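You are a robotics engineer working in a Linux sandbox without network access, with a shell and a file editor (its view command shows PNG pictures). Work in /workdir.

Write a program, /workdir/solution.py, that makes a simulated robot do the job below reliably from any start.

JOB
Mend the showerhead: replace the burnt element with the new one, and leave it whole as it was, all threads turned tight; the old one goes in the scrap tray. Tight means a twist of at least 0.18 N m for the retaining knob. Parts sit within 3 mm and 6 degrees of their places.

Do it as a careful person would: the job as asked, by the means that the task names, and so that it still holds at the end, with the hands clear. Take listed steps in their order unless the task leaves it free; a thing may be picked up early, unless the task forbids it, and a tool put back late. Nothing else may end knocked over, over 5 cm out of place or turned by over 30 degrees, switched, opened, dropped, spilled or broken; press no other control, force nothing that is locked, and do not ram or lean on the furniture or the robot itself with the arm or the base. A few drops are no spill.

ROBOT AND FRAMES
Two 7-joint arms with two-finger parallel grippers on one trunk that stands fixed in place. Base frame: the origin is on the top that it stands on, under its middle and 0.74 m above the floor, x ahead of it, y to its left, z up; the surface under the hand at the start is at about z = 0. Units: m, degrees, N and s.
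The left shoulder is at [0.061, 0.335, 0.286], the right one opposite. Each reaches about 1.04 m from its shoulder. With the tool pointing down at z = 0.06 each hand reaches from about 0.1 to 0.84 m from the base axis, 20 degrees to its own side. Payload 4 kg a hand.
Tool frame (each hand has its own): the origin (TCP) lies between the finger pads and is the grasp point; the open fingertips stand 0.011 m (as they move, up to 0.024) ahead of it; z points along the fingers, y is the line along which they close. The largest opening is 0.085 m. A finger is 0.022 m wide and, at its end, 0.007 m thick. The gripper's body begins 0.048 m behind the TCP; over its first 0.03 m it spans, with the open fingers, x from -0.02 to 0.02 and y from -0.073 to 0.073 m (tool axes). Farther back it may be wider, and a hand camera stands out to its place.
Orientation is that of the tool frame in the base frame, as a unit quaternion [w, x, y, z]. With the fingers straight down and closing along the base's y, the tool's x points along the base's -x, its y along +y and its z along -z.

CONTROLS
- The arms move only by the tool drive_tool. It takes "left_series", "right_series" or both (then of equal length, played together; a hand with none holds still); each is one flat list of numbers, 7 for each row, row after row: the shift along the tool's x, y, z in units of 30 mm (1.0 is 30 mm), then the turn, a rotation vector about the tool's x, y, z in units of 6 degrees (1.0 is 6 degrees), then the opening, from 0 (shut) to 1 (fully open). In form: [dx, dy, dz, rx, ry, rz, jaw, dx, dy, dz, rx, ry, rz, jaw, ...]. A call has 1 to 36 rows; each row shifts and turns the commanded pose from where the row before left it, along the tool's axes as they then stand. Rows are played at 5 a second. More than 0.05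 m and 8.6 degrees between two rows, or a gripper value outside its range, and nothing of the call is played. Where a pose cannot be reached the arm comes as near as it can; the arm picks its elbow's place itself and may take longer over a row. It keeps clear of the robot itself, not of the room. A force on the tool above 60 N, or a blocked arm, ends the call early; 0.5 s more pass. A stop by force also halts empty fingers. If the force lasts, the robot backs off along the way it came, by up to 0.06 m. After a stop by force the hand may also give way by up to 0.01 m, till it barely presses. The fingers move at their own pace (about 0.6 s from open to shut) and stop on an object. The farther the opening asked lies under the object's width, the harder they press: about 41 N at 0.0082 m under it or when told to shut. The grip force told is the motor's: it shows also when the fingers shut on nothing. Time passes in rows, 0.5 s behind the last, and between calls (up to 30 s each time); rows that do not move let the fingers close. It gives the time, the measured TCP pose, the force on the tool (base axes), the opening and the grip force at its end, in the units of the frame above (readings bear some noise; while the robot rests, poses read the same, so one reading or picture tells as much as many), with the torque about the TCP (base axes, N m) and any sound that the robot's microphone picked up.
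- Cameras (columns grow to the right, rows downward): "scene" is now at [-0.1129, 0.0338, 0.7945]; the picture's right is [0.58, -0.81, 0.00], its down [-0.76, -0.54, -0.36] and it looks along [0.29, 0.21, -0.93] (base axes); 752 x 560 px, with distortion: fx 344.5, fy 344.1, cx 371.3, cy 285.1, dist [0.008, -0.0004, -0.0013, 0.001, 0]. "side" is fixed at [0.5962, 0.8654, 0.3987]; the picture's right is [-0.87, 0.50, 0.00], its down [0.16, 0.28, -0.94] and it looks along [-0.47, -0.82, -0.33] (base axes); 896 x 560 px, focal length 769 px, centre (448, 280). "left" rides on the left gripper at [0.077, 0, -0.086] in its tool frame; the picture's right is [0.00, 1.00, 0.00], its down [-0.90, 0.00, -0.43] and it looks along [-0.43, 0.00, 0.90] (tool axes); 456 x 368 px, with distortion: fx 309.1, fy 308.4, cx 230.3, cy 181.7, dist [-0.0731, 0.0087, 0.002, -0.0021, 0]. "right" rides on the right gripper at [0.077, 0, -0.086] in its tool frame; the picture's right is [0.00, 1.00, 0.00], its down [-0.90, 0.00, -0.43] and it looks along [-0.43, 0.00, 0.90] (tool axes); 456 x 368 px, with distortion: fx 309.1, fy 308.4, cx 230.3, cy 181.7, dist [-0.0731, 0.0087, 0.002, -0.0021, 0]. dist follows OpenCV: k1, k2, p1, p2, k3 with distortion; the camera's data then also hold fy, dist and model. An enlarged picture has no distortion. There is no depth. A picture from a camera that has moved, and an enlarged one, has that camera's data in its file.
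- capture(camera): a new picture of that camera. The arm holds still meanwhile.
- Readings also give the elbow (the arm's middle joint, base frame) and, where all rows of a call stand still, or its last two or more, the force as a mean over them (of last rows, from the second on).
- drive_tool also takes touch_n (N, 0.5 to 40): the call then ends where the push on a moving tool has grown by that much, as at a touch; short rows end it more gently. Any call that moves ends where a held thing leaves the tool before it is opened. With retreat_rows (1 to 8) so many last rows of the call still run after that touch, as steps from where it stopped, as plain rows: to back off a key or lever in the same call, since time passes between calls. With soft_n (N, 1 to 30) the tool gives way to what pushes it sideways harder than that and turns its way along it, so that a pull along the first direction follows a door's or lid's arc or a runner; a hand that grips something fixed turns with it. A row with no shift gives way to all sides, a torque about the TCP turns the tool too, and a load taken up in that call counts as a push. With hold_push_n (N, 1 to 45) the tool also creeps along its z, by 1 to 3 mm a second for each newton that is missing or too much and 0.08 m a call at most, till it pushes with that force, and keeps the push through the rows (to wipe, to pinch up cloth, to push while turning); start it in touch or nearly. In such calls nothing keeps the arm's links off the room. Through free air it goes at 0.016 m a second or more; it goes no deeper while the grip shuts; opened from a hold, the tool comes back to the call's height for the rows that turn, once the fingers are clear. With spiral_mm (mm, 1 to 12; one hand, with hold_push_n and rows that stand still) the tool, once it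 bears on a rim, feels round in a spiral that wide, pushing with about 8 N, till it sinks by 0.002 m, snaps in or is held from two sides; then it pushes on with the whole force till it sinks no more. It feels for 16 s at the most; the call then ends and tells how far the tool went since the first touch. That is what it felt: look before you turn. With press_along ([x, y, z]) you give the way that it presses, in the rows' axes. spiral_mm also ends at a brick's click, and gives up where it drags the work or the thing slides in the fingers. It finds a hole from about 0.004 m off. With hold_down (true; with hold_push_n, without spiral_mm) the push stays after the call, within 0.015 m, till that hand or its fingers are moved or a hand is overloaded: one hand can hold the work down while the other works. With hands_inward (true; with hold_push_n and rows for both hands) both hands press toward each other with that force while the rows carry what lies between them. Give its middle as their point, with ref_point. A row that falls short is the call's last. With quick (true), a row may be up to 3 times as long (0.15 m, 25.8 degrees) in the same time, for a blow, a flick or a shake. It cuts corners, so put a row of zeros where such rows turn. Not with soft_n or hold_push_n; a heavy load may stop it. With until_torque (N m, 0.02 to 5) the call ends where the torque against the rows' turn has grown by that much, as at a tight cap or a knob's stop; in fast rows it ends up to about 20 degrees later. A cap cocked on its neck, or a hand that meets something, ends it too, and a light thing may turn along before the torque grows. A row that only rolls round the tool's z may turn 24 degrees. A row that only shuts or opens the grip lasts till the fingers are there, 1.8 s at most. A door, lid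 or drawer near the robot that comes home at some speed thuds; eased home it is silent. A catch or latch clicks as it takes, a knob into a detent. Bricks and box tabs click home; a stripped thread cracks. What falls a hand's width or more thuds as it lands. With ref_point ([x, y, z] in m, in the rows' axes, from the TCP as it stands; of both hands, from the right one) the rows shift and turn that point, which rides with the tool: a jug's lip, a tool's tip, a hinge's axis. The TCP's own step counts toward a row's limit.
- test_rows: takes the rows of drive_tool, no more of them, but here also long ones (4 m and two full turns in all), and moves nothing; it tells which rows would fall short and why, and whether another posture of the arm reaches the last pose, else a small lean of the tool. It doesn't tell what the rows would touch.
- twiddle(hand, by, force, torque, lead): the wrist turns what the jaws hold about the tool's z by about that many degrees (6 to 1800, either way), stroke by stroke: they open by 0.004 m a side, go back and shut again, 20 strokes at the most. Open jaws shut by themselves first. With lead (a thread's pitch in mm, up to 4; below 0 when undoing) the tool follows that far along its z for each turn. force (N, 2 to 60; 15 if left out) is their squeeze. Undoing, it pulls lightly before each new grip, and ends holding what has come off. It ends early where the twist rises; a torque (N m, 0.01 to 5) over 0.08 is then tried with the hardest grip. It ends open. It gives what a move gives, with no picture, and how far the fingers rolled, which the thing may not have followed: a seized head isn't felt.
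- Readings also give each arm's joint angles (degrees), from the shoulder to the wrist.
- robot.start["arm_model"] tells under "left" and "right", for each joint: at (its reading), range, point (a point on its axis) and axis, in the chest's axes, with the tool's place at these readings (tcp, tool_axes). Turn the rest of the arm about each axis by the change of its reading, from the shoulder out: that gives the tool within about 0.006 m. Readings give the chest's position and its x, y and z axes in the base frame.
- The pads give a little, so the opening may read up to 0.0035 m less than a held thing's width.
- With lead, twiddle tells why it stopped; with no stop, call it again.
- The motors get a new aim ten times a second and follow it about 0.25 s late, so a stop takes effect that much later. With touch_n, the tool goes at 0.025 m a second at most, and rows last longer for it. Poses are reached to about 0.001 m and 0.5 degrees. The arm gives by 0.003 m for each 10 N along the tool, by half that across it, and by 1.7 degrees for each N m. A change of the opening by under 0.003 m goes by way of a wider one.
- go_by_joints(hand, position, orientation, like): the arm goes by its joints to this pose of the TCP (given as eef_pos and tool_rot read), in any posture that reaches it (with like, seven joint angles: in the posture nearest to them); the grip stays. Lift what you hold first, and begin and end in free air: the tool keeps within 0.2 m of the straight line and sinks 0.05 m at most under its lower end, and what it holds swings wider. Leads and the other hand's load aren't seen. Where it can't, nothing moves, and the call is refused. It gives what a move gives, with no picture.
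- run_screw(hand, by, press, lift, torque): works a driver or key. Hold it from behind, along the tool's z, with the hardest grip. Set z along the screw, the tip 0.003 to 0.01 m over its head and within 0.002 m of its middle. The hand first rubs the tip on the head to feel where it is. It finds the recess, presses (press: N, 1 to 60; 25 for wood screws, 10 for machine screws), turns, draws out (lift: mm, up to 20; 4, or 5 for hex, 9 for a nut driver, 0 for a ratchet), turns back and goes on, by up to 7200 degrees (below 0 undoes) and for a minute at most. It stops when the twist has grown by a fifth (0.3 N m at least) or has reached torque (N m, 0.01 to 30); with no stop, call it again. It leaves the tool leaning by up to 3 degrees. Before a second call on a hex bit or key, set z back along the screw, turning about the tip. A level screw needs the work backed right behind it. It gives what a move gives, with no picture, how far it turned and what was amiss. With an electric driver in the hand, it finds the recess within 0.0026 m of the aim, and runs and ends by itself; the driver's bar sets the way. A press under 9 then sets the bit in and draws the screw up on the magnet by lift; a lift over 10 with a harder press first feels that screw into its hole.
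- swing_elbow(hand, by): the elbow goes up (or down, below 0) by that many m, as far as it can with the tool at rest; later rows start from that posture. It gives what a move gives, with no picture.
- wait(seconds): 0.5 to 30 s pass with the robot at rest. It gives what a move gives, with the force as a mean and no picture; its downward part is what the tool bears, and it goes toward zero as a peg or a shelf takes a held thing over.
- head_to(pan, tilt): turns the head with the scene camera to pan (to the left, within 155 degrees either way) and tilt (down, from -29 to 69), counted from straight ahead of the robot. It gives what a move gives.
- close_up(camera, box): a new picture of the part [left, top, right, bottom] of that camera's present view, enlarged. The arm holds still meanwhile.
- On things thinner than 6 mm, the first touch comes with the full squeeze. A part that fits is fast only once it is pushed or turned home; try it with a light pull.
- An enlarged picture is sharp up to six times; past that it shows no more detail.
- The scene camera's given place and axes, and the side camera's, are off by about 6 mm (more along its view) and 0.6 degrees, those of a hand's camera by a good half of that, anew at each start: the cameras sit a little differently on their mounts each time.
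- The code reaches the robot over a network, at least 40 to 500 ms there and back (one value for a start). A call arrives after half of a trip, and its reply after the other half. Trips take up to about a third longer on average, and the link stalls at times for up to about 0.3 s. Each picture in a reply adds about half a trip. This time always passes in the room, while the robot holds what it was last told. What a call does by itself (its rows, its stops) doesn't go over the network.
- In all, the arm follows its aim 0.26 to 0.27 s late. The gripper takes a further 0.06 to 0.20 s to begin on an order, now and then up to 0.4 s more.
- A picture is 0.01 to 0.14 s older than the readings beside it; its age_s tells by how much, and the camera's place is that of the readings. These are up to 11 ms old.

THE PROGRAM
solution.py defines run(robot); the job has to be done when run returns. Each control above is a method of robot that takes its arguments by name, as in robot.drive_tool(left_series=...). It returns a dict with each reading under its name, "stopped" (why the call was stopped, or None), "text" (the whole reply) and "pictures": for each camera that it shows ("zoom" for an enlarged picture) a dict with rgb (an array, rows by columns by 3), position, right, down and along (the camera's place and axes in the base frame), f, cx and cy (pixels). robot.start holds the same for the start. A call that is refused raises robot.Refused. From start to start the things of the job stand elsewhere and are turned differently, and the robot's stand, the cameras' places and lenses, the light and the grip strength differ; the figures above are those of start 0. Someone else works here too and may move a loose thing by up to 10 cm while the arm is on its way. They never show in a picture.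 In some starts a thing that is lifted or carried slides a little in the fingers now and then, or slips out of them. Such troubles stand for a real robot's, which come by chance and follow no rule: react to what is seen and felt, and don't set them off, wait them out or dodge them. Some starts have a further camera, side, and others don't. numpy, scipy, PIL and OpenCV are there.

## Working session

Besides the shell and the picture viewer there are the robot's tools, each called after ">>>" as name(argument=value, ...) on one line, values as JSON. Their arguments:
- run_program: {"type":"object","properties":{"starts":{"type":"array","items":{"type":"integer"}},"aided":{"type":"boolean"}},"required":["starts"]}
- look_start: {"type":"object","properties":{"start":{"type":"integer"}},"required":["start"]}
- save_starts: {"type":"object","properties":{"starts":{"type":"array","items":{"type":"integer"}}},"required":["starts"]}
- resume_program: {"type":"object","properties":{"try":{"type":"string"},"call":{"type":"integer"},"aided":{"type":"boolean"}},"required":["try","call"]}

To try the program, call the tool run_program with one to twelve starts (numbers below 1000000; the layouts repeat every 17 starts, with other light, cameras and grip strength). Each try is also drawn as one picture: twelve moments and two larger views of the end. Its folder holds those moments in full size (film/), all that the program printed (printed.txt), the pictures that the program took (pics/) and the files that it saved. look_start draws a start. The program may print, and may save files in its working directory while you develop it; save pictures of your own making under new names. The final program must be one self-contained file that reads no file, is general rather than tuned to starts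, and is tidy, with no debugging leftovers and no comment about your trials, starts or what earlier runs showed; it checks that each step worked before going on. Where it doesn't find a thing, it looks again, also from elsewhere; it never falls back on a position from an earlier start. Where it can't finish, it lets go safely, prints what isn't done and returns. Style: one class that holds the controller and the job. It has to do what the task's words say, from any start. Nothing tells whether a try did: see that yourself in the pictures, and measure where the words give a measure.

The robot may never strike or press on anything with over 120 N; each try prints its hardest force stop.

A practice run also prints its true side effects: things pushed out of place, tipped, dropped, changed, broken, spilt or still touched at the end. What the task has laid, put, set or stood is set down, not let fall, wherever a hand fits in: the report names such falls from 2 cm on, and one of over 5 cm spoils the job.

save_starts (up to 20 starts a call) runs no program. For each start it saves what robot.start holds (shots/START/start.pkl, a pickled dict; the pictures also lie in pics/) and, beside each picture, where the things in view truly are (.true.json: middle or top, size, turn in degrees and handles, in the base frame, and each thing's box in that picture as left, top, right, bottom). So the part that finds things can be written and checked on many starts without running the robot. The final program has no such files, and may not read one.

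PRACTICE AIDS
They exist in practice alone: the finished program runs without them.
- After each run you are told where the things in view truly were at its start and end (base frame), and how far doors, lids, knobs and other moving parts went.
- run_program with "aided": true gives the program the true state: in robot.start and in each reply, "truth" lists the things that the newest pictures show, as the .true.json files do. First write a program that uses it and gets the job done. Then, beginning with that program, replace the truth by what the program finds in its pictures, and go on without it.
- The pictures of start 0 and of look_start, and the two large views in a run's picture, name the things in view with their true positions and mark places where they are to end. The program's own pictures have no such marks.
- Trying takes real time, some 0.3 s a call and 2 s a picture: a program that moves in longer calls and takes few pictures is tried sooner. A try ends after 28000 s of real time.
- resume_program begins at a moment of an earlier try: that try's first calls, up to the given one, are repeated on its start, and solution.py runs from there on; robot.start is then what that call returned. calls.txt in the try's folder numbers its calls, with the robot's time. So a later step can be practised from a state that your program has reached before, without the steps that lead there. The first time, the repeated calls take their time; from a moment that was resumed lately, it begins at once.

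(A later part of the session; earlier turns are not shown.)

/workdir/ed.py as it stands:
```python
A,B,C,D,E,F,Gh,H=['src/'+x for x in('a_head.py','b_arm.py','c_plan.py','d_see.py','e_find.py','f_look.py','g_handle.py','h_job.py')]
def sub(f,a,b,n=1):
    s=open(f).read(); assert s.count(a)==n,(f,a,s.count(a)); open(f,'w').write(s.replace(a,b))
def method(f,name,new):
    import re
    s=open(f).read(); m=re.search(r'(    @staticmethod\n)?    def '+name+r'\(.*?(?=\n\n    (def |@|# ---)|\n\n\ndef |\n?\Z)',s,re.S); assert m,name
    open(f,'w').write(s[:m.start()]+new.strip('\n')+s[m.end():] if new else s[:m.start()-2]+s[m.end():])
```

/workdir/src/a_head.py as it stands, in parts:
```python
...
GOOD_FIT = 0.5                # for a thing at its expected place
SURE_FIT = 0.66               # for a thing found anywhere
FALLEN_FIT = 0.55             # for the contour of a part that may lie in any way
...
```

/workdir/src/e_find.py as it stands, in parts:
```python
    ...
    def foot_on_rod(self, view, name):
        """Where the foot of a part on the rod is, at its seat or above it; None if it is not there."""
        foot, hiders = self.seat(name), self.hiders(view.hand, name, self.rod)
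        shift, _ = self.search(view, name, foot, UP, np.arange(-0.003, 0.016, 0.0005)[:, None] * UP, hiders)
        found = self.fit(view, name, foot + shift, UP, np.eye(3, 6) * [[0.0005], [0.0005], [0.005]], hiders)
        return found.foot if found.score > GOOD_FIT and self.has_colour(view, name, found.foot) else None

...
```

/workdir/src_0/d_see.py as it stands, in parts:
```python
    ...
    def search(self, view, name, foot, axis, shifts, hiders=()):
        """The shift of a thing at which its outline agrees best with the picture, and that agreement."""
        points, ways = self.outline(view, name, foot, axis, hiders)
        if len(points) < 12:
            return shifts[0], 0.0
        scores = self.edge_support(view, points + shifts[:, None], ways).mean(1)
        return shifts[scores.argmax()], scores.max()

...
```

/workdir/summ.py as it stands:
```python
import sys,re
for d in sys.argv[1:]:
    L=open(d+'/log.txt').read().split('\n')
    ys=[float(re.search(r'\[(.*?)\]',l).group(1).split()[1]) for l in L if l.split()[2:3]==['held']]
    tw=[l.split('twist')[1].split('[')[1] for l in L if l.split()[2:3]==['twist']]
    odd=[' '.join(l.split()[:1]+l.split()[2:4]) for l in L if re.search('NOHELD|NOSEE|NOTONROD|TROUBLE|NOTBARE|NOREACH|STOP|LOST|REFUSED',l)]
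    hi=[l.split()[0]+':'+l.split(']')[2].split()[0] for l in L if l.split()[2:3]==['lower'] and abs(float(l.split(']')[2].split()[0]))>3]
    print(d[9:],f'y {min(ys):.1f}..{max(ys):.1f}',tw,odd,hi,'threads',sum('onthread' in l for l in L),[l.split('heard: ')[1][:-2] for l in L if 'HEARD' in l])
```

>>> run_program(starts=[130,138,139,140,141,142,143,144,145,146,147,148])

```text
start 130: the program ran to its end; ended at 742 s after 349 calls; force stops 0; side effects: none; picture: runs/034_start130/film.png
truly, at the start (base frame, m): shower body middle [0.226, -0.109, 0.064], turned -162.0 degrees; spray rose middle [0.192, -0.121, 0.091], turned -162.0 degrees; new element middle [0.159, 0.086, 0.026], turned -135.0 degrees; retaining knob middle [0.192, -0.121, 0.125], turned -162.0 degrees; shower scrap top [0.207, -0.305, 0.004], turned -97.0 degrees; leaflet middle [0.539, -0.156, 0.133], turned -87.0 degrees; small yellow t-shirt middle [0.374, -0.453, 0.021]; green lead middle [0.412, -0.604, 0.002]; blue plug middle [0.348, -0.643, 0.006], turned -75.0 degrees; green plug middle [0.298, -0.585, 0.006], turned -77.0 degrees; green plug middle [0.298, -0.623, 0.006], turned -79.0 degrees; blue plug middle [0.348, -0.681, 0.006], turned 86.0 degrees; blue lead middle [0.462, -0.662, 0.002]; white plug middle [0.298, -0.7, 0.006], turned 89.0 degrees; small orange t-shirt middle [0.379, 0.23, 0.023]
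truly, at the end (base frame, m): shower body middle [0.225, -0.111, 0.064], turned -162.0 degrees; spray rose middle [0.19, -0.122, 0.091], turned -160.0 degrees; new element middle [0.191, -0.122, 0.052], turned -153.0 degrees; retaining knob middle [0.191, -0.122, 0.125], turned 177.0 degrees; burnt element middle [0.195, -0.31, 0.026], turned 150.0 degrees; shower scrap top [0.207, -0.305, 0.004], turned -97.0 degrees; green plug middle [0.298, -0.585, 0.006], turned -77.0 degrees; small yellow t-shirt middle [0.374, -0.453, 0.021]; yellow plug middle [0.298, 0.499, 0.006], turned -80.0 degrees; green plug middle [0.298, -0.623, 0.006], turned -79.0 degrees; blue plug middle [0.348, -0.643, 0.006], turned -75.0 degrees; green lead middle [0.412, -0.604, 0.002]; yellow plug middle [0.298, 0.461, 0.006], turned 69.0 degrees; black plug middle [0.348, 0.441, 0.006], turned -70.0 degrees; yellow lead middle [0.412, 0.48, 0.002]; blue plug middle [0.348, -0.681, 0.006], turned 86.0 degrees
245 Trouble: the right arm was stopped: stopped in row 1 (right hand): the held thing left the tool; the commanded pose is now the measured one.
END 11 of 11

start 138: the program ran to its end; ended at 638 s after 336 calls; force stops 0; side effects: none; picture: runs/034_start138/film.png
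truly, at the start (base frame, m): shower body middle [0.255, -0.097, 0.064], turned -146.0 degrees; spray rose middle [0.226, -0.117, 0.091], turned -146.0 degrees; new element middle [0.204, 0.25, 0.022], turned 43.0 degrees; retaining knob middle [0.226, -0.117, 0.125], turned -146.0 degrees; shower scrap top [0.211, -0.294, 0.004], turned -102.0 degrees; leaflet middle [0.563, -0.154, 0.133], turned -89.0 degrees; small yellow t-shirt middle [0.374, -0.453, 0.021]; small orange t-shirt middle [0.379, 0.23, 0.023]; maize cup middle [0.88, 0.08, 0.168], turned 0.0 degrees; green lead middle [0.412, -0.604, 0.002]; green plug middle [0.298, -0.585, 0.006], turned -77.0 degrees; bean cup middle [0.88, -0.07, 0.168], turned 0.0 degrees; scrap tray middle [0.211, -0.294, 0.011], turned -102.0 degrees; green plug middle [0.298, -0.623, 0.006], turned -79.0 degrees; blue plug middle [0.348, -0.643, 0.006], turned -75.0 degrees; blue lead middle [0.462, -0.662, 0.002]
truly, at the end (base frame, m): shower body middle [0.256, -0.1, 0.064], turned -147.0 degrees; spray rose middle [0.226, -0.12, 0.091], turned -147.0 degrees; new element middle [0.226, -0.12, 0.052], turned 49.0 degrees; retaining knob middle [0.226, -0.12, 0.125], turned -160.0 degrees; burnt element middle [0.199, -0.293, 0.026], turned -131.0 degrees; shower scrap top [0.211, -0.294, 0.004], turned -102.0 degrees; green plug middle [0.298, -0.585, 0.006], turned -77.0 degrees; small yellow t-shirt middle [0.374, -0.453, 0.021]; yellow plug middle [0.298, 0.499, 0.006], turned -80.0 degrees; green plug middle [0.298, -0.623, 0.006], turned -79.0 degrees; blue plug middle [0.348, -0.643, 0.006], turned -75.0 degrees; green lead middle [0.412, -0.604, 0.002]; yellow plug middle [0.298, 0.461, 0.006], turned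 69.0 degrees; black plug middle [0.348, 0.441, 0.006], turned -70.0 degrees; yellow lead middle [0.412, 0.48, 0.002]; blue plug middle [0.348, -0.681, 0.006], turned 86.0 degrees
262 Trouble: the fingers missed the knob.
END 11 of 11

start 139: the program ran to its end; ended at 789 s after 338 calls; force stops 0; side effects: none; picture: runs/034_start139/film.png
truly, at the start (base frame, m): shower body middle [0.209, 0.107, 0.064], turned -164.0 degrees; spray rose middle [0.175, 0.098, 0.091], turned -164.0 degrees; new element middle [0.217, 0.225, 0.022], turned 133.0 degrees; retaining knob middle [0.175, 0.098, 0.125], turned -164.0 degrees; shower scrap top [0.257, -0.089, 0.004], turned -106.0 degrees; small orange t-shirt middle [0.429, 0.43, 0.023]; red lead middle [0.463, 0.564, 0.002]; black lead middle [0.512, 0.622, 0.002]; red plug middle [0.348, 0.545, 0.006], turned 55.0 degrees; black plug middle [0.398, 0.603, 0.006], turned -75.0 degrees; red plug middle [0.348, 0.583, 0.006], turned -84.0 degrees; leaflet middle [0.592, 0.078, 0.133], turned -72.0 degrees; black plug middle [0.398, 0.641, 0.006], turned -70.0 degrees; yellow lead middle [0.462, 0.68, 0.002]; scrap tray middle [0.257, -0.089, 0.011], turned -106.0 degrees; yellow plug middle [0.348, 0.661, 0.006], turned 69.0 degrees
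truly, at the end (base frame, m): shower body middle [0.207, 0.107, 0.064], turned -165.0 degrees; spray rose middle [0.172, 0.098, 0.091], turned -164.0 degrees; new element middle [0.172, 0.098, 0.052], turned 131.0 degrees; retaining knob middle [0.172, 0.098, 0.125], turned -179.0 degrees; burnt element middle [0.26, -0.09, 0.026], turned 146.0 degrees; shower scrap top [0.257, -0.089, 0.004], turned -106.0 degrees; red plug middle [0.348, 0.545, 0.006], turned 55.0 degrees; red plug middle [0.348, 0.583, 0.006], turned -84.0 degrees; white plug middle [0.348, -0.5, 0.006], turned 89.0 degrees; black plug middle [0.398, 0.603, 0.006], turned -75.0 degrees; blue plug middle [0.398, -0.481, 0.006], turned 86.0 degrees; black plug middle [0.398, 0.641, 0.006], turned -70.0 degrees; yellow plug middle [0.348, 0.661, 0.006], turned 69.0 degrees; small orange t-shirt middle [0.429, 0.43, 0.023]; blue plug middle [0.398, -0.443, 0.006], turned -75.0 degrees; red lead middle [0.463, 0.564, 0.002]
END 11 of 11

start 140: the program ran to its end; ended at 620 s after 328 calls; force stops 0; side effects: none; picture: runs/034_start140/film.png
truly, at the start (base frame, m): shower body middle [0.313, -0.088, 0.064], turned -155.0 degrees; spray rose middle [0.28, -0.103, 0.091], turned -155.0 degrees; new element middle [0.237, 0.16, 0.026], turned -145.0 degrees; retaining knob middle [0.28, -0.103, 0.125], turned -155.0 degrees; shower scrap top [0.227, -0.286, 0.004], turned -96.0 degrees; leaflet middle [0.576, -0.139, 0.133], turned -93.0 degrees; small orange t-shirt middle [0.379, 0.23, 0.023]; scrap tray middle [0.227, -0.286, 0.011], turned -96.0 degrees; small yellow t-shirt middle [0.374, -0.453, 0.021]; maize cup middle [0.88, 0.08, 0.168], turned 0.0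 degrees; bean cup middle [0.88, -0.07, 0.168], turned 0.0 degrees; red lead middle [0.413, 0.364, 0.002]; spares tray middle [0.204, 0.119, 0.011], turned -87.0 degrees
truly, at the end (base frame, m): shower body middle [0.313, -0.088, 0.064], turned -157.0 degrees; strainer disc middle [0.28, -0.102, 0.09], turned -157.0 degrees; spray rose middle [0.28, -0.102, 0.091], turned -156.0 degrees; new element middle [0.28, -0.102, 0.052], turned -93.0 degrees; retaining knob middle [0.28, -0.102, 0.125], turned 177.0 degrees; burnt element middle [0.22, -0.28, 0.026], turned -95.0 degrees; shower scrap top [0.227, -0.286, 0.004], turned -96.0 degrees; green plug middle [0.298, -0.585, 0.006], turned -77.0 degrees; small yellow t-shirt middle [0.374, -0.453, 0.021]; green plug middle [0.298, -0.623, 0.006], turned -79.0 degrees; blue plug middle [0.348, -0.643, 0.006], turned -75.0 degrees; green lead middle [0.412, -0.604, 0.002]; blue plug middle [0.348, -0.681, 0.006], turned 86.0 degrees; white plug middle [0.298, -0.7, 0.006], turned 89.0 degrees; black plug middle [0.348, 0.403, 0.006], turned -75.0 degrees; blue lead middle [0.462, -0.662, 0.002]
END 11 of 11

start 141: the program ran to its end; ended at 722 s after 380 calls; force stops 0; side effects: none; picture: runs/034_start141/film.png
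truly, at the start (base frame, m): shower body middle [0.15, 0.158, 0.064], turned 157.0 degrees; spray rose middle [0.117, 0.172, 0.091], turned 157.0 degrees; new element middle [0.266, 0.512, 0.022], turned -116.0 degrees; retaining knob middle [0.117, 0.172, 0.125], turned 157.0 degrees; shower scrap top [0.245, -0.078, 0.004], turned -91.0 degrees; small orange t-shirt middle [0.429, 0.48, 0.023]; red lead middle [0.463, 0.614, 0.002]; red plug middle [0.348, 0.595, 0.006], turned 55.0 degrees; black plug middle [0.398, 0.653, 0.006], turned -75.0 degrees; red plug middle [0.348, 0.633, 0.006], turned -84.0 degrees; black plug middle [0.398, 0.691, 0.006], turned -70.0 degrees; black lead middle [0.512, 0.672, 0.002]; scrap tray middle [0.245, -0.078, 0.011], turned -91.0 degrees; leaflet middle [0.655, 0.089, 0.133], turned -90.0 degrees; yellow plug middle [0.348, 0.711, 0.006], turned 69.0 degrees; yellow lead middle [0.462, 0.73, 0.002]
truly, at the end (base frame, m): shower body middle [0.15, 0.159, 0.064], turned 157.0 degrees; heating chamber middle [0.117, 0.173, 0.056], turned 156.0 degrees; strainer disc middle [0.117, 0.173, 0.09], turned 156.0 degrees; spray rose middle [0.117, 0.174, 0.091], turned 156.0 degrees; new element middle [0.117, 0.174, 0.052], turned -158.0 degrees; retaining knob middle [0.117, 0.174, 0.125], turned -171.0 degrees; burnt element middle [0.25, -0.07, 0.026], turned -177.0 degrees; shower scrap top [0.245, -0.078, 0.004], turned -91.0 degrees; red plug middle [0.348, 0.595, 0.006], turned 55.0 degrees; small orange t-shirt middle [0.429, 0.48, 0.023]; red plug middle [0.348, 0.633, 0.006], turned -84.0 degrees; black plug middle [0.398, 0.653, 0.006], turned -75.0 degrees; white plug middle [0.348, -0.45, 0.006], turned 89.0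 degrees; blue plug middle [0.398, -0.431, 0.006], turned 86.0 degrees; black plug middle [0.398, 0.691, 0.006], turned -70.0 degrees; red lead middle [0.463, 0.614, 0.002]
END 11 of 11

start 142: the program ran to its end; ended at 730 s after 339 calls; force stops 0; side effects: none; picture: runs/034_start142/film.png
truly, at the start (base frame, m): shower body middle [0.182, 0.018, 0.064], turned -161.0 degrees; spray rose middle [0.148, 0.007, 0.091], turned -161.0 degrees; new element middle [0.056, 0.24, 0.022], turned 126.0 degrees; retaining knob middle [0.148, 0.007, 0.125], turned -161.0 degrees; shower scrap top [0.211, -0.191, 0.004], turned -94.0 degrees; small orange t-shirt middle [0.379, 0.33, 0.023]; leaflet middle [0.538, -0.034, 0.133], turned -89.0 degrees; red lead middle [0.413, 0.464, 0.002]; scrap tray middle [0.211, -0.191, 0.011], turned -94.0 degrees; spares tray middle [0.219, 0.229, 0.011], turned -84.0 degrees; maize cup middle [0.88, 0.18, 0.168], turned 0.0 degrees; red plug middle [0.298, 0.445, 0.006], turned 55.0 degrees; black lead middle [0.462, 0.522, 0.002]; black plug middle [0.348, 0.503, 0.006], turned -75.0 degrees; small yellow t-shirt middle [0.374, -0.353, 0.021]; red plug middle [0.298, 0.483, 0.006], turned -84.0 degrees
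truly, at the end (base frame, m): shower body middle [0.181, 0.018, 0.064], turned -164.0 degrees; spray rose middle [0.146, 0.009, 0.091], turned -163.0 degrees; new element middle [0.146, 0.008, 0.052], turned 156.0 degrees; retaining knob middle [0.146, 0.008, 0.125], turned 153.0 degrees; burnt element middle [0.21, -0.2, 0.026], turned 175.0 degrees; shower scrap top [0.211, -0.192, 0.004], turned -94.0 degrees; black plug middle [0.348, 0.541, 0.006], turned -70.0 degrees; blue plug middle [0.348, -0.543, 0.006], turned -75.0 degrees; blue plug middle [0.348, -0.581, 0.006], turned 86.0 degrees; yellow plug middle [0.298, 0.561, 0.006], turned 69.0 degrees; black plug middle [0.348, 0.503, 0.006], turned -75.0 degrees; yellow plug middle [0.298, 0.599, 0.006], turned -80.0 degrees; green plug middle [0.298, -0.523, 0.006], turned -79.0 degrees; white plug middle [0.298, -0.6, 0.006], turned 89.0 degrees; green plug middle [0.298, -0.485, 0.006], turned -77.0 degrees; red plug middle [0.298, 0.483, 0.006], turned -84.0 degrees
END 11 of 11

start 143: the program ran to its end; ended at 669 s after 338 calls; force stops 0; side effects: none; picture: runs/034_start143/film.png
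truly, at the start (base frame, m): shower body middle [0.232, -0.089, 0.064], turned -133.0 degrees; spray rose middle [0.208, -0.115, 0.091], turned -133.0 degrees; new element middle [0.203, 0.141, 0.026], turned 161.0 degrees; retaining knob middle [0.208, -0.115, 0.125], turned -133.0 degrees; shower scrap top [0.226, -0.293, 0.004], turned -84.0 degrees; leaflet middle [0.603, -0.088, 0.133], turned -88.0 degrees; small yellow t-shirt middle [0.374, -0.453, 0.021]; green lead middle [0.412, -0.604, 0.002]; green plug middle [0.298, -0.585, 0.006], turned -77.0 degrees; blue plug middle [0.348, -0.643, 0.006], turned -75.0 degrees; blue lead middle [0.462, -0.662, 0.002]; green plug middle [0.298, -0.623, 0.006], turned -79.0 degrees; bean cup middle [0.88, -0.07, 0.168], turned 0.0 degrees; blue plug middle [0.348, -0.681, 0.006], turned 86.0 degrees; maize cup middle [0.88, 0.08, 0.168], turned 0.0 degrees; scrap tray middle [0.226, -0.293, 0.011], turned -84.0 degrees
truly, at the end (base frame, m): shower body middle [0.232, -0.09, 0.064], turned -136.0 degrees; spray rose middle [0.206, -0.116, 0.091], turned -134.0 degrees; new element middle [0.206, -0.115, 0.052], turned 142.0 degrees; retaining knob middle [0.206, -0.115, 0.125], turned -153.0 degrees; burnt element middle [0.246, -0.292, 0.026], turned -128.0 degrees; shower scrap top [0.226, -0.292, 0.004], turned -84.0 degrees; green plug middle [0.298, -0.585, 0.006], turned -77.0 degrees; small yellow t-shirt middle [0.374, -0.453, 0.021]; yellow plug middle [0.298, 0.499, 0.006], turned -80.0 degrees; green plug middle [0.298, -0.623, 0.006], turned -79.0 degrees; blue plug middle [0.348, -0.643, 0.006], turned -75.0 degrees; green lead middle [0.412, -0.604, 0.002]; yellow plug middle [0.298, 0.461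, 0.006], turned 69.0 degrees; black plug middle [0.348, 0.441, 0.006], turned -70.0 degrees; yellow lead middle [0.412, 0.48, 0.002]; blue plug middle [0.348, -0.681, 0.006], turned 86.0 degrees
END 11 of 11

start 144: the program ran to its end; ended at 656 s after 323 calls; force stops 0; side effects: none; picture: runs/034_start144/film.png
truly, at the start (base frame, m): shower body middle [0.226, 0.009, 0.064], turned 147.0 degrees; spray rose middle [0.196, 0.029, 0.091], turned 147.0 degrees; new element middle [0.158, 0.154, 0.022], turned 157.0 degrees; retaining knob middle [0.196, 0.029, 0.125], turned 147.0 degrees; shower scrap top [0.255, -0.2, 0.004], turned -97.0 degrees; small orange t-shirt middle [0.429, 0.33, 0.023]; small yellow t-shirt middle [0.424, -0.353, 0.021]; leaflet middle [0.643, -0.044, 0.133], turned -95.0 degrees; spares tray middle [0.267, 0.231, 0.011], turned -88.0 degrees; scrap tray middle [0.255, -0.2, 0.011], turned -97.0 degrees; red lead middle [0.463, 0.464, 0.002]; red plug middle [0.348, 0.445, 0.006], turned 55.0 degrees; green lead middle [0.462, -0.504, 0.002]; green plug middle [0.348, -0.485, 0.006], turned -77.0 degrees; black lead middle [0.512, 0.522, 0.002]; green plug middle [0.348, -0.523, 0.006], turned -79.0 degrees
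truly, at the end (base frame, m): shower body middle [0.222, 0.009, 0.064], turned 150.0 degrees; spray rose middle [0.191, 0.027, 0.091], turned 149.0 degrees; new element middle [0.191, 0.027, 0.052], turned 149.0 degrees; retaining knob middle [0.191, 0.027, 0.125], turned 118.0 degrees; burnt element middle [0.258, -0.19, 0.026], turned 40.0 degrees; shower scrap top [0.255, -0.2, 0.004], turned -97.0 degrees; green plug middle [0.348, -0.523, 0.006], turned -79.0 degrees; white plug middle [0.348, -0.6, 0.006], turned 89.0 degrees; blue plug middle [0.398, -0.543, 0.006], turned -75.0 degrees; blue plug middle [0.398, -0.581, 0.006], turned 86.0 degrees; green plug middle [0.348, -0.485, 0.006], turned -77.0 degrees; red plug middle [0.348, 0.483, 0.006], turned -84.0 degrees; red plug middle [0.348, 0.445, 0.006], turned 55.0 degrees; green lead middle [0.462, -0.504, 0.002]; red lead middle [0.463, 0.464, 0.002]; blue lead middle [0.512, -0.562, 0.002]
END 11 of 11

start 145: the program ran to its end; ended at 667 s after 327 calls; force stops 0; side effects: none; picture: runs/034_start145/film.png
truly, at the start (base frame, m): shower body middle [0.098, 0.127, 0.064], turned 179.0 degrees; spray rose middle [0.062, 0.128, 0.091], turned 179.0 degrees; new element middle [0.26, 0.016, 0.022], turned -167.0 degrees; retaining knob middle [0.062, 0.128, 0.125], turned 179.0 degrees; shower scrap top [0.177, -0.184, 0.004], turned -77.0 degrees; yellow lead middle [0.412, 0.63, 0.002]; black lead middle [0.462, 0.572, 0.002]; black plug middle [0.348, 0.591, 0.006], turned -70.0 degrees; black plug middle [0.348, 0.553, 0.006], turned -75.0 degrees; red lead middle [0.413, 0.514, 0.002]; yellow plug middle [0.298, 0.611, 0.006], turned 69.0 degrees; yellow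 plug middle [0.298, 0.649, 0.006], turned -80.0 degrees; red plug middle [0.298, 0.533, 0.006], turned -84.0 degrees; red plug middle [0.298, 0.495, 0.006], turned 55.0 degrees; leaflet middle [0.593, -0.008, 0.133], turned -91.0 degrees; small orange t-shirt middle [0.379, 0.38, 0.023]
truly, at the end (base frame, m): shower body middle [0.096, 0.128, 0.064], turned 178.0 degrees; spray rose middle [0.061, 0.13, 0.091], turned 176.0 degrees; new element middle [0.06, 0.129, 0.052], turned 175.0 degrees; retaining knob middle [0.06, 0.129, 0.125], turned 160.0 degrees; burnt element middle [0.174, -0.173, 0.026], turned -175.0 degrees; shower scrap top [0.177, -0.184, 0.004], turned -77.0 degrees; blue plug middle [0.348, -0.531, 0.006], turned 86.0 degrees; black plug middle [0.348, 0.591, 0.006], turned -70.0 degrees; white plug middle [0.298, -0.55, 0.006], turned 89.0 degrees; blue plug middle [0.348, -0.493, 0.006], turned -75.0 degrees; red plug middle [0.298, 0.495, 0.006], turned 55.0 degrees; green plug middle [0.298, -0.473, 0.006], turned -79.0 degrees; yellow lead middle [0.412, 0.63, 0.002]; green plug middle [0.298, -0.435, 0.006], turned -77.0 degrees; green lead middle [0.412, -0.454, 0.002]; blue lead middle [0.462, -0.512, 0.002]
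END 11 of 11

start 146: the program ran to its end; ended at 696 s after 332 calls; force stops 0; side effects: none; picture: runs/034_start146/film.png
truly, at the start (base frame, m): shower body middle [0.22, -0.053, 0.064], turned -158.0 degrees; spray rose middle [0.187, -0.067, 0.091], turned -158.0 degrees; new element middle [0.208, 0.161, 0.026], turned -27.0 degrees; retaining knob middle [0.187, -0.067, 0.125], turned -158.0 degrees; shower scrap top [0.25, -0.256, 0.004], turned -89.0 degrees; leaflet middle [0.596, -0.058, 0.133], turned -92.0 degrees; small yellow t-shirt middle [0.424, -0.403, 0.021]; green lead middle [0.462, -0.554, 0.002]; green plug middle [0.348, -0.535, 0.006], turned -77.0 degrees; small orange t-shirt middle [0.429, 0.28, 0.023]; blue plug middle [0.398, -0.593, 0.006], turned -75.0 degrees; green plug middle [0.348, -0.573, 0.006], turned -79.0 degrees; blue lead middle [0.512, -0.612, 0.002]; scrap tray middle [0.25, -0.256, 0.011], turned -89.0 degrees; blue plug middle [0.398, -0.631, 0.006], turned 86.0 degrees; spares tray middle [0.244, 0.182, 0.011], turned -72.0 degrees
truly, at the end (base frame, m): shower body middle [0.218, -0.053, 0.064], turned -157.0 degrees; spray rose middle [0.185, -0.067, 0.091], turned -157.0 degrees; new element middle [0.185, -0.067, 0.052], turned -36.0 degrees; retaining knob middle [0.185, -0.067, 0.125], turned 169.0 degrees; burnt element middle [0.244, -0.247, 0.026], turned 124.0 degrees; shower scrap top [0.25, -0.256, 0.004], turned -89.0 degrees; green plug middle [0.348, -0.573, 0.006], turned -79.0 degrees; green plug middle [0.348, -0.535, 0.006], turned -77.0 degrees; blue plug middle [0.398, -0.593, 0.006], turned -75.0 degrees; white plug middle [0.348, -0.65, 0.006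], turned 89.0 degrees; blue plug middle [0.398, -0.631, 0.006], turned 86.0 degrees; black plug middle [0.398, 0.453, 0.006], turned -75.0 degrees; red plug middle [0.348, 0.433, 0.006], turned -84.0 degrees; green lead middle [0.462, -0.554, 0.002]; small yellow t-shirt middle [0.424, -0.403, 0.021]; red plug middle [0.348, 0.395, 0.006], turned 55.0 degrees
END 11 of 11

start 147: the program ran to its end; ended at 700 s after 323 calls; force stops 0; side effects: none; picture: runs/034_start147/film.png
truly, at the start (base frame, m): shower body middle [0.226, -0.109, 0.064], turned -162.0 degrees; spray rose middle [0.192, -0.121, 0.091], turned -162.0 degrees; new element middle [0.159, 0.086, 0.026], turned -135.0 degrees; retaining knob middle [0.192, -0.121, 0.125], turned -162.0 degrees; shower scrap top [0.207, -0.305, 0.004], turned -97.0 degrees; leaflet middle [0.539, -0.156, 0.133], turned -87.0 degrees; green lead middle [0.412, -0.604, 0.002]; blue plug middle [0.348, -0.643, 0.006], turned -75.0 degrees; blue lead middle [0.462, -0.662, 0.002]; blue plug middle [0.348, -0.681, 0.006], turned 86.0 degrees; green plug middle [0.298, -0.623, 0.006], turned -79.0 degrees; green plug middle [0.298, -0.585, 0.006], turned -77.0 degrees; small yellow t-shirt middle [0.374, -0.453, 0.021]; white plug middle [0.298, -0.7, 0.006], turned 89.0 degrees; small orange t-shirt middle [0.379, 0.23, 0.023]
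truly, at the end (base frame, m): shower body middle [0.223, -0.109, 0.064], turned -162.0 degrees; spray rose middle [0.188, -0.12, 0.091], turned -161.0 degrees; new element middle [0.188, -0.121, 0.052], turned -155.0 degrees; retaining knob middle [0.188, -0.121, 0.125], turned 163.0 degrees; burnt element middle [0.2, -0.3, 0.026], turned 140.0 degrees; shower scrap top [0.207, -0.305, 0.004], turned -97.0 degrees; green plug middle [0.298, -0.585, 0.006], turned -77.0 degrees; small yellow t-shirt middle [0.374, -0.453, 0.021]; yellow plug middle [0.298, 0.499, 0.006], turned -80.0 degrees; green plug middle [0.298, -0.623, 0.006], turned -79.0 degrees; blue plug middle [0.348, -0.643, 0.006], turned -75.0 degrees; green lead middle [0.412, -0.604, 0.002]; yellow plug middle [0.298, 0.461, 0.006], turned 69.0 degrees; black plug middle [0.348, 0.441, 0.006], turned -70.0 degrees; yellow lead middle [0.412, 0.48, 0.002]; blue plug middle [0.348, -0.681, 0.006], turned 86.0 degrees
END 11 of 11

start 148: the program ran to its end; ended at 642 s after 340 calls; force stops 0; side effects: none; picture: runs/034_start148/film.png
truly, at the start (base frame, m): shower body middle [0.212, -0.084, 0.064], turned -176.0 degrees; spray rose middle [0.176, -0.087, 0.091], turned -176.0 degrees; new element middle [0.222, 0.055, 0.022], turned 6.0 degrees; retaining knob middle [0.176, -0.087, 0.125], turned -176.0 degrees; shower scrap top [0.249, -0.264, 0.004], turned -93.0 degrees; leaflet middle [0.649, -0.048, 0.133], turned -94.0 degrees; green lead middle [0.462, -0.554, 0.002]; blue lead middle [0.512, -0.612, 0.002]; blue plug middle [0.398, -0.593, 0.006], turned -75.0 degrees; blue plug middle [0.398, -0.631, 0.006], turned 86.0 degrees; green plug middle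 [0.348, -0.573, 0.006], turned -79.0 degrees; green plug middle [0.348, -0.535, 0.006], turned -77.0 degrees; white plug middle [0.348, -0.65, 0.006], turned 89.0 degrees; small yellow t-shirt middle [0.424, -0.403, 0.021]; small orange t-shirt middle [0.429, 0.28, 0.023]; bean cup middle [0.93, -0.02, 0.168], turned 0.0 degrees
truly, at the end (base frame, m): shower body middle [0.21, -0.086, 0.064], turned -179.0 degrees; heating chamber middle [0.174, -0.087, 0.056], turned -178.0 degrees; strainer disc middle [0.174, -0.087, 0.09], turned -177.0 degrees; spray rose middle [0.174, -0.087, 0.091], turned -178.0 degrees; new element middle [0.174, -0.087, 0.052], turned -8.0 degrees; retaining knob middle [0.174, -0.087, 0.125], turned 166.0 degrees; burnt element middle [0.251, -0.25, 0.026], turned -177.0 degrees; shower scrap top [0.249, -0.264, 0.004], turned -93.0 degrees; green plug middle [0.348, -0.573, 0.006], turned -79.0 degrees; green plug middle [0.348, -0.535, 0.006], turned -77.0 degrees; blue plug middle [0.398, -0.593, 0.006], turned -75.0 degrees; white plug middle [0.348, -0.65, 0.006], turned 89.0 degrees; blue plug middle [0.398, -0.631, 0.006], turned 86.0 degrees; green lead middle [0.462, -0.554, 0.002]; yellow lead middle [0.462, 0.53, 0.002]; small yellow t-shirt middle [0.424, -0.403, 0.021]
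115 Trouble: the left arm was stopped: stopped in row 9 (left hand): the held thing left the tool; the commanded pose is now the measured one.
END 11 of 11
```

```bash
cd /workdir; cp -r src src_v3; cat src/*.py > final_v3.py; python summ.py runs/034_* | cut -c1-330; for s in 130 148; do grep -A22 "LOST" runs/034_start$s/log.txt | head -26 | cut -c1-150; done; grep -B5 -A8 TROUBLE runs/034_start138/log.txt | cut -c1-150
```

```text
start130 y -0.2..0.1 ['0.39, 0.31, 0.59] True'] ['243 LOST right', '245 STOP stopped', '245 LOST right', '245 TROUBLE the', '250 NOSEE rose', '251 NOTONROD rose', '254 NOSEE rose', '255 NOTONROD rose', '258 NOSEE rose', '259 NOTONROD rose'] [] threads 5 ['pop', 'snap']
start138 y -0.3..-0.1 ['0.27, 0.13, 0.52] True'] ['262 TROUBLE the', '266 NOSEE knob'] [] threads 5 ['pop', 'snap']
start139 y 0.1..0.2 ['0.33, 0.27, 0.26] True'] [] [] threads 5 ['pop', 'snap']
start140 y 0.1..0.3 ['0.18, 0.4, 0.3] True'] [] [] threads 6 ['pop', 'snap']
start141 y 0.1..0.3 ['0.35, 0.31, 0.53] True'] [] [] threads 6 ['pop', 'snap']
start142 y 0.0..0.3 ['0.17, 0.34, 0.36] True'] [] ['298:3.3'] threads 5 ['pop', 'snap']
start143 y -0.2..0.1 ['0.04, 0.28, 0.37] True'] [] ['196:95.9', '258:26.0'] threads 5 ['pop', 'snap']
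start144 y -0.2..-0.0 ['0.42, 0.59, 0.23] True'] [] [] threads 5 ['pop', 'snap']
start145 y -0.4..-0.1 ['0.16, 0.32, 0.33] True'] ['28 NOSEE rose'] [] threads 5 ['pop', 'snap']
start146 y 0.1..0.2 ['0.32, 0.45, 0.29] True'] [] ['283:3.7', '291:4.5'] threads 6 ['pop', 'snap']
start147 y 0.7..0.9 ['0.33, 0.27, 0.37] True'] [] ['282:3.8'] threads 5 ['pop', 'snap']
start148 y -0.0..0.2 ['0.14, 0.4, 0.3] True'] ['115 STOP stopped', '115 LOST left', '115 TROUBLE the'] ['207:97.0'] threads 5 ['pop', 'snap']
243  498.8 LOST right rose 0.0075
245  500.2 STOP stopped in row 1 (right hand): the held thing left the tool; the commanded pose is now the measured one [[0.34, 0.5601, 0.2999], [0.32
245  500.2 LOST right rose 0.0
245  500.2 TROUBLE the right arm was stopped: stopped in row 1 (right hand): the held thing left the tool; the commanded pose is now the measured one
246  501.5  letgo rose [325.6  60.2  30.9]
250  507.2  NOSEE rose [ 190.5 -121.7   66. ] moved [ 0.5  0.2 -0. ] 0.46 136 
251  507.2  NOTONROD rose 0.47 136  
254  511.5  NOSEE rose [ 189.7 -121.6   66. ] moved [-0.4  0.3 -0. ] 0.45 137 
255  511.5  NOTONROD rose 0.47 136  
258  517.2  NOSEE rose [ 190.6 -122.    66. ] moved [ 0.6 -0.1  0. ] 0.41 137 
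259  517.2  NOTONROD rose 0.44 137  
263  521.1  find rose [324.6  61.8  -2. ] 0.87 130
266  525.5  see rose [323.7  61.4  -0. ] moved [-0.9 -0.4 -2. ] 0.95 142 
269  533.0  grasp right rose [215.8   0. ] [-0.8 -0.  63.3] 0.0317 [-0.2, -0.1, 0.3]
273  538.2  see body [ 190.  -122.9    0. ] moved [-0. -1.  0.] 0.89 84 
274  538.2  held rose [-0.2 -0.2 63.3] -0.0 
276  547.9  lower [ 190.2 -123.   129.3] [218.3  -0. ] -0.1 [-0.9, -0.3, 0.6]
277  549.3  letgo rose [ 189.7 -122.6   65.9]
280  551.6  see rose [ 189.7 -122.5   66.3] moved [-0.3  0.4  0.3] 0.81 136 
281  551.6  onrod rose 0.8 136 [0.  0.  0.3] 
281  551.6 STEP 10 screw the knob tight right
284  555.4  see knob [ 314.8 -225.5   -1.2] moved [-0.8 -0.7 -1.2] 0.77 72 
287  562.9  grasp right knob [182.4   0. ] [ 0.6 -0.  27.3] 0.032 [-0.3, -0.1, -0.1]
292  570.4  see rose [ 189.6 -122.8   66.1] moved [-0.2 -0.2  0.1] 0.73 129 
295  572.9  see rose [ 189.7 -122.7   65.9] moved [ 0.1  0.1 -0.1] 0.78 120 
115  240.4 LOST left rose 0.0
115  240.4 TROUBLE the left arm was stopped: stopped in row 9 (left hand): the held thing left the tool; the commanded pose is now the measured one
116  241.5  letgo rose [176.7 -86.5 133.7]
120  243.5  see rose [176.5 -86.7  66.1] moved [ 0.  -0.1  0.1] 0.8 136 
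123  249.3  grasp left rose [126.7   0. ] [-0.7  0.  62.3] 0.031 [0.5, 0.4, 0.4]
128  254.4  held rose [-0.6  0.1 62.2] -0.0 
130  260.3  lower [ 405.5 -210.3   62.2] [142.6  -0. ] 0.6 [-0.1, -0.3, -0.1]
131  261.5  letgo rose [ 405.  -210.1    0.6]
131  261.5 STEP 3 take off the strainer left
134  264.5  see body [176.5 -86.5  -0. ] moved [ 0.   0.2 -0. ] 0.91 138 
137  270.9  grasp left strainer [126.7   0. ] [ 0.1 -0.  29.1] 0.0215 [-0.1, -0.5, 0.2]
142  275.7  held strainer [ 0.3  0.1 29.3] 0.0 
144  281.4  lower [384.7  55.3  29.3] [159.8   0. ] -0.3 [-0.5, 0.0, 0.7]
145  282.6  letgo strainer [385.7  55.1  -0.3]
145  282.6 STEP 4 take off the chamber left
148  285.8  see body [176.3 -86.3  -0.1] moved [-0.2  0.1 -0.1] 0.93 168 
151  293.2  grasp left chamber [126.7   0. ] [-1.2 -0.  58. ] 0.048 [0.4, 0.2, 0.1]
156  299.7  held chamber [-0.5 -0.  59.5] 0.0 
158  305.2  lower [350.5 144.9  59.5] [167.5   0. ] -0.0 [0.1, 0.1, 0.3]
159  306.4  letgo chamber [349.7 144.9  -0. ]
159  306.4 STEP 5 move the burnt element to the scrap tray left
163  310.7  see body [175.8 -85.9  -0. ] moved [-0.5  0.4 -0. ] 0.89 172 
166  312.4  see body [175.7 -86.2  -0.2] moved [-0.1 -0.3 -0.2] 0.92 172 
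251  442.2  letgo rose [ 226.7 -120.4   66.1]
254  444.0  see rose [ 226.9 -120.3   66.1] moved [0.8 0.1 0.1] 0.8 136 
255  444.0  onrod rose 0.81 136 [0.  0.  0.1] 
255  444.0 STEP 10 screw the knob tight right
258  446.5  see knob [ 325.7 -235.1   -1. ] moved [ 0.4 -0.4 -1. ] 0.73 73 
262  454.5 TROUBLE the fingers missed the knob
266  459.9  NOSEE knob [ 328.2 -250.7   -1. ] moved [  2.9 -16.   -1. ] 0.0 0 
267  459.9  find knob [ 418.9 -263.9   -3.3] 0.81 51
270  462.3  see knob [ 419.  -262.2   -1. ] moved [ 0.1  1.7 -3. ] 0.73 72 
273  468.6  grasp right knob [149.7   0. ] [-1.5 -0.  26.4] 0.0319 [0.3, -0.7, 0.1]
278  474.8  see rose [ 226.4 -120.    66. ] moved [-0.5  0.3  0. ] 0.74 130 
281  476.5  see rose [ 226.5 -120.5   66.1] moved [ 0.1 -0.5  0.1] 0.78 120 
281  476.5  plan right (4.39, 0.0, 36.0, 176, array([ 68., 308.]))
285  483.9  see rose [ 226.9 -120.5   66.1] moved [0.4 0.  0.1] 0.83 121 
```

View /workdir/runs/034_start130/film.png

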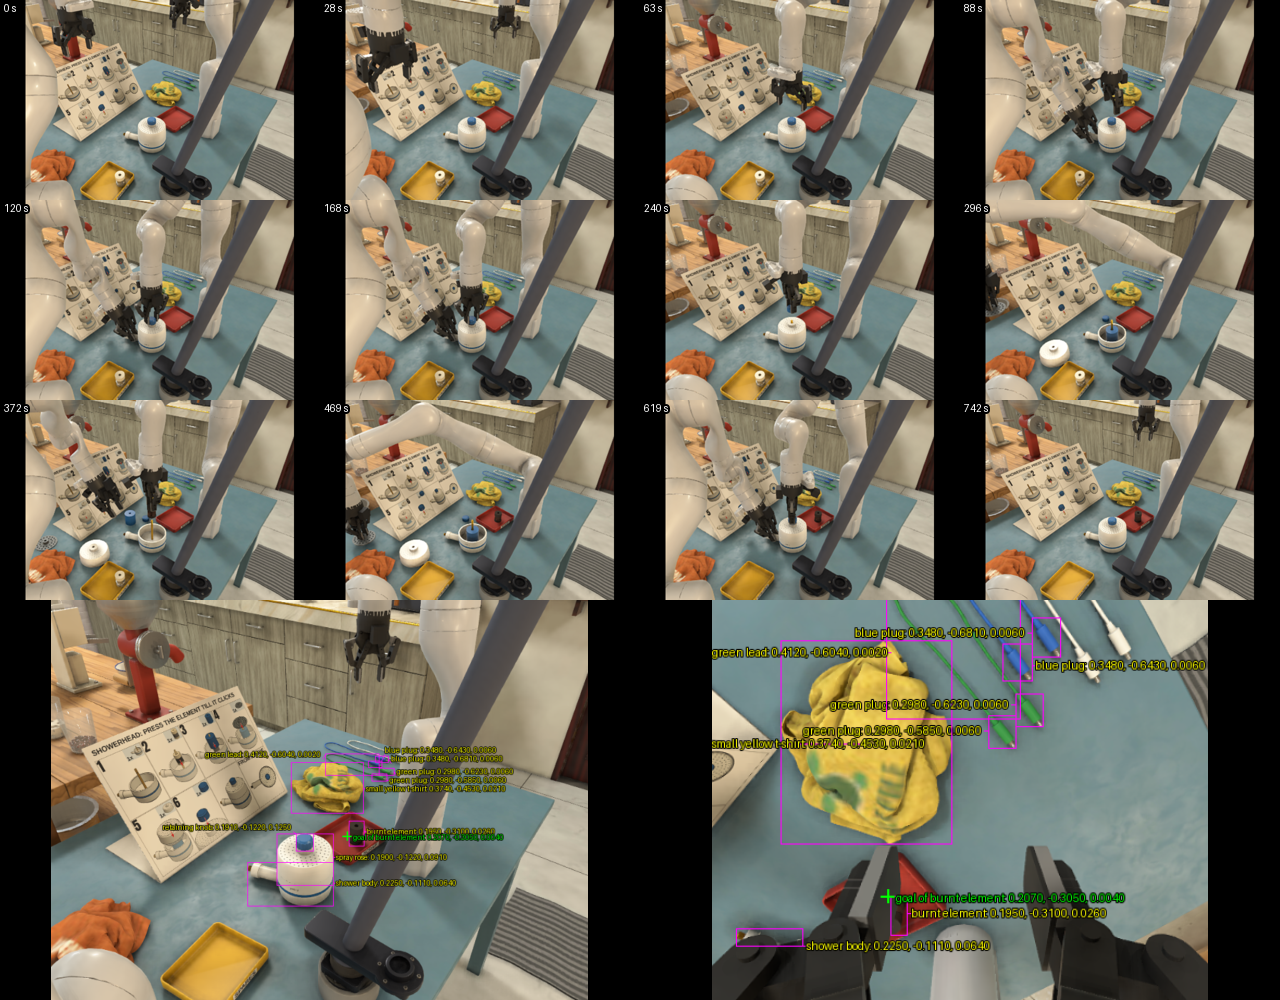

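```bash
cd /workdir && sed -n '/STEP 10/,$p' runs/034_start141/log.txt | grep -E "turn|twist|onthread|lower|onrod|plan" | cut -c1-140; echo; sed -n '/STEP 10/,$p' runs/034_start147/log.txt | grep -E "turn|twist|onthread|lower|onrod|plan" | cut -c1-140; python - <<'E'
import glob,re,collections,numpy as np
on=collections.defaultdict(list)
for f in glob.glob('runs/0[23]*/log.txt'):
    for l in open(f):
        k=re.search(r' (onrod|NOTONROD) ([a-z ]+) (-?[\d.]+) ',l)
        if k: on[k[1],k[2]].append(float(k[3]))
for k,v in sorted(on.items()): print(k,len(v),np.sort(v)[:4] if k[0]=='onrod' else np.sort(v)[-6:])
E
cat runs/034_start141/printed.txt; ls runs/034_start141
```

```text
318  548.2  plan right (3.59, 0.22, 36.0, 203, array([ 83., 251.]))
331  567.0  lower [117.3 173.3 150.9] [203.2  -0. ] 2.0 [0.1, -0.4, 0.2]
332  568.8  turn 203 171 122.4 False [-2.3, -1.2, -1.9] [0.07, 0.14, -0.02] 0.0317
335  571.8  onthread True 149.4
337  580.1  turn 251 83 122.9 False [-1.1, -1.3, 0.5] [-0.02, -0.01, -0.04] 0.0319
339  589.2  turn 251 83 122.3 False [-1.1, 0.5, 0.1] [-0.08, 0.0, 0.01] 0.0311
341  598.2  turn 251 83 121.7 False [-2.0, 1.2, -0.4] [0.03, 0.08, -0.01] 0.032
343  607.4  turn 251 83 121.2 False [-1.5, 0.2, -0.5] [-0.04, -0.07, -0.03] 0.0315
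345  616.3  turn 251 83 120.6 False [-0.7, -0.4, 0.1] [-0.01, 0.06, -0.03] 0.0318
347  625.8  turn 251 83 120.0 False [-2.0, 0.0, 3.0] [-0.03, -0.04, -0.04] 0.0317
349  635.2  turn 251 83 119.4 False [-1.4, 0.2, 2.4] [0.02, 0.19, -0.01] 0.0321
351  644.3  turn 251 83 118.8 False [-1.8, -2.9, 0.7] [-0.03, 0.06, 0.03] 0.0317
353  653.5  turn 251 83 118.2 False [-1.8, -0.1, -0.8] [0.01, 0.06, 0.0] 0.0319
355  662.6  turn 251 83 117.7 False [-0.6, -1.4, 0.5] [0.07, 0.03, -0.07] 0.0316
357  671.8  turn 251 83 117.1 False [-2.9, -0.6, 2.2] [0.0, -0.02, 0.03] 0.0321
359  680.9  turn 251 83 116.5 False [-2.0, 0.4, 1.0] [0.09, 0.16, -0.05] 0.0316
361  689.5  turn 251 107 116.0 True [-0.6, -1.0, 1.1] [-0.01, 0.0, -0.19] 0.0314
365  696.6  twist 107.2 [0.35, 0.31, 0.53] True
377  713.6  onrod knob 0.85 60 [-0.9 -0.5 -1.6] 

269  531.6  plan right (4.34, 0.0, 30.0, 241, array([157., 397.]))
282  553.0  lower [ 185.8 -122.9  149. ] [241.5   0. ] 3.8 [-0.8, 0.2, -0.6]
283  555.0  turn 241 209 122.4 False [1.2, -3.0, 6.4] [0.06, 0.0, -0.02] 0.0319
286  558.6  onthread True 149.7
288  569.9  turn 397 157 122.7 False [-3.0, -0.4, 1.4] [-0.14, 0.09, 0.02] 0.0319
290  582.3  turn 397 157 121.8 False [-1.3, -1.4, -0.7] [-0.05, 0.04, 0.03] 0.0319
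292  594.3  turn 397 157 121.0 False [-1.0, -0.3, 0.5] [0.0, -0.04, -0.02] 0.0316
294  606.2  turn 397 157 120.2 False [-2.4, -2.7, 0.6] [-0.06, 0.06, 0.03] 0.0318
296  618.7  turn 397 157 119.3 False [-1.8, -1.4, 0.2] [0.01, 0.01, 0.04] 0.0318
298  630.5  turn 397 157 118.5 False [0.7, -1.2, 0.4] [-0.01, -0.01, -0.06] 0.0316
300  642.4  turn 397 157 117.7 False [-1.1, -1.7, 0.0] [-0.12, 0.18, 0.03] 0.0316
302  654.9  turn 397 157 116.8 False [-2.3, -2.4, 3.7] [-0.02, 0.05, -0.01] 0.0315
304  667.1  turn 397 171 116.0 True [-0.9, -2.1, 1.0] [0.08, 0.04, -0.15] 0.0312
308  675.2  twist 181.5 [0.33, 0.27, 0.37] True
320  693.0  onrod knob 0.77 73 [0.9 0.1 1.2] 
('NOTONROD', 'burnt element') 33 [0.06 0.06 0.06 0.09 0.09 0.13]
('NOTONROD', 'knob') 3 [0.27 0.27 0.32]
('NOTONROD', 'new element') 144 [0.04 0.05 0.07 0.08 0.09 0.12]
('NOTONROD', 'rose') 3 [0.44 0.47 0.47]
('onrod', 'chamber') 58 [0.87 0.88 0.88 0.88]
('onrod', 'knob') 153 [0.66 0.67 0.67 0.67]
('onrod', 'new element') 58 [0.81 0.82 0.82 0.83]
('onrod', 'rose') 57 [0.75 0.76 0.77 0.78]
('onrod', 'strainer') 59 [0.8  0.81 0.82 0.82]
END 11 of 11
calls.txt
film
film.png
log.txt
pics
printed.txt
solution.py
state_0_0.pkl
state_10_304.pkl
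state_1_28.pkl
state_2_118.pkl
state_3_132.pkl
state_4_146.pkl
state_5_160.pkl
state_6_195.pkl
state_7_250.pkl
state_8_268.pkl
state_9_286.pkl
```

```bash
cd /workdir && cat > e21.py <<'E'
from ed import *
sub(A,'SURE_FIT = 0.66 ','ROD_FIT = 0.58                # for a part on the rod, where the others have edges like its own\nSURE_FIT = 0.66 ')
sub(E,'return found.foot if found.score > GOOD_FIT and self.has_colour','return found.foot if found.score > ROD_FIT and self.has_colour')
E
python e21.py; for f in runs/0{19,22,24,26,28,29,30,34}_*/log.txt; do [ -f $f ] && awk -v f=$f '/STEP/{st=$4} /LOST/{p=1} p&&/letgo/{print substr(f,6,13), "step",st, $0; p=0}' $f; done 2>/dev/null | cut -c1-120; cat d2.py | head -60
```

```text
019_start56/l step 2 106  262.1  letgo rose [117.9 170.6 135.9]
019_start56/l step 5 166  362.7  letgo burnt element [116.9 168.7 133.5]
024_start82/l step 5 149  365.6  letgo burnt element [188.2  44.9 137.5]
026_start96/l step 3 114  301.2  letgo strainer [ 191.1 -120.2  135.6]
034_start130/ step 9 246  501.5  letgo rose [325.6  60.2  30.9]
034_start148/ step 2 116  241.5  letgo rose [176.7 -86.5 133.7]


# ---------------------------------------------------------------- forced drops (practice only)
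DROP_P = 0.6
TRIES = 3


class Dropper(Dev):
    due = None
    rng = None

    def arm_drop(s, name, span):
        if s.rng is None: s.rng = np.random.default_rng(int(abs(s.robot.start['left_eef_pos'][0] * s.robot.start['right_eef_pos'][1]) * 1e7) + int(s.robot.start['pictures']['left']['f'] * 100)); s.done = set()
        key = (name, s.step); s.due = None
        if key not in s.done:
            s.done.add(key)
            if s.rng.random() < DROP_P: s.due = s.state['time'] + s.rng.uniform(*span)

    def grasp(s, hand, name, foot):
        super().grasp(hand, name, foot); s.due = None
        if name != 'knob' or name not in s.stack: s.arm_drop(name, (1.5, 9.))

    def lift_knob(s):
        r = super().lift_knob()
        if r: s.arm_drop('knob', (0., 12.))
        return r

    def let_go(s, hand):
        s.due = None; return super().let_go(hand)

    def call(s, control, **k):
        hand = next((h for h in HANDS if h + '_series' in k and s.held[h]), None)
        if control != 'drive_tool' or s.due is None or hand is None: return super().call(control, **k)
        rows = np.reshape(k[hand + '_series'], (-1, 7)); i = max(int((s.due - s.state['time']) / .2), 0)
        if i >= len(rows): return super().call(control, **k)
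        name = s.held[hand].name; s.due = None
        rows = rows[:min(i + 3, 36)].copy(); rows[i:, 6] = (PARTS[name].width + .008) / FULL_OPENING
        held, s.held[hand] = s.held[hand], None
        super().call(control, **{**k, hand + '_series': rows.ravel().tolist()})
        r = super().call('drive_tool', **{hand + '_series': [0.] * 14}); s.held[hand] = held
        foot = s.held_pose(hand)[0]; s.held[hand] = None
        super().call('wait', seconds=1.5); T = {}
        for cam in ('scene', hand): super().call('capture', camera=cam); T.update(s.truth)
        s.held[hand] = held; t = T.get(TN.get(name, name))
        s.note('DROP', name, 'step', s.step, 'from', foot * 1000, 'rod', s.rod * 1000, t and {k: v for k, v in t.items() if k not in ('name', 'box', 'handles')})
        r = dict(r, stopped='the held thing left the tool'); s.state.update(r); return r


def run(robot):
    s = Dropper(robot)
    try:
        s.mend()
    except Exception:
        s.note('CRASH', traceback.format_exc()); print('CRASH', traceback.format_exc()[-300:])
```

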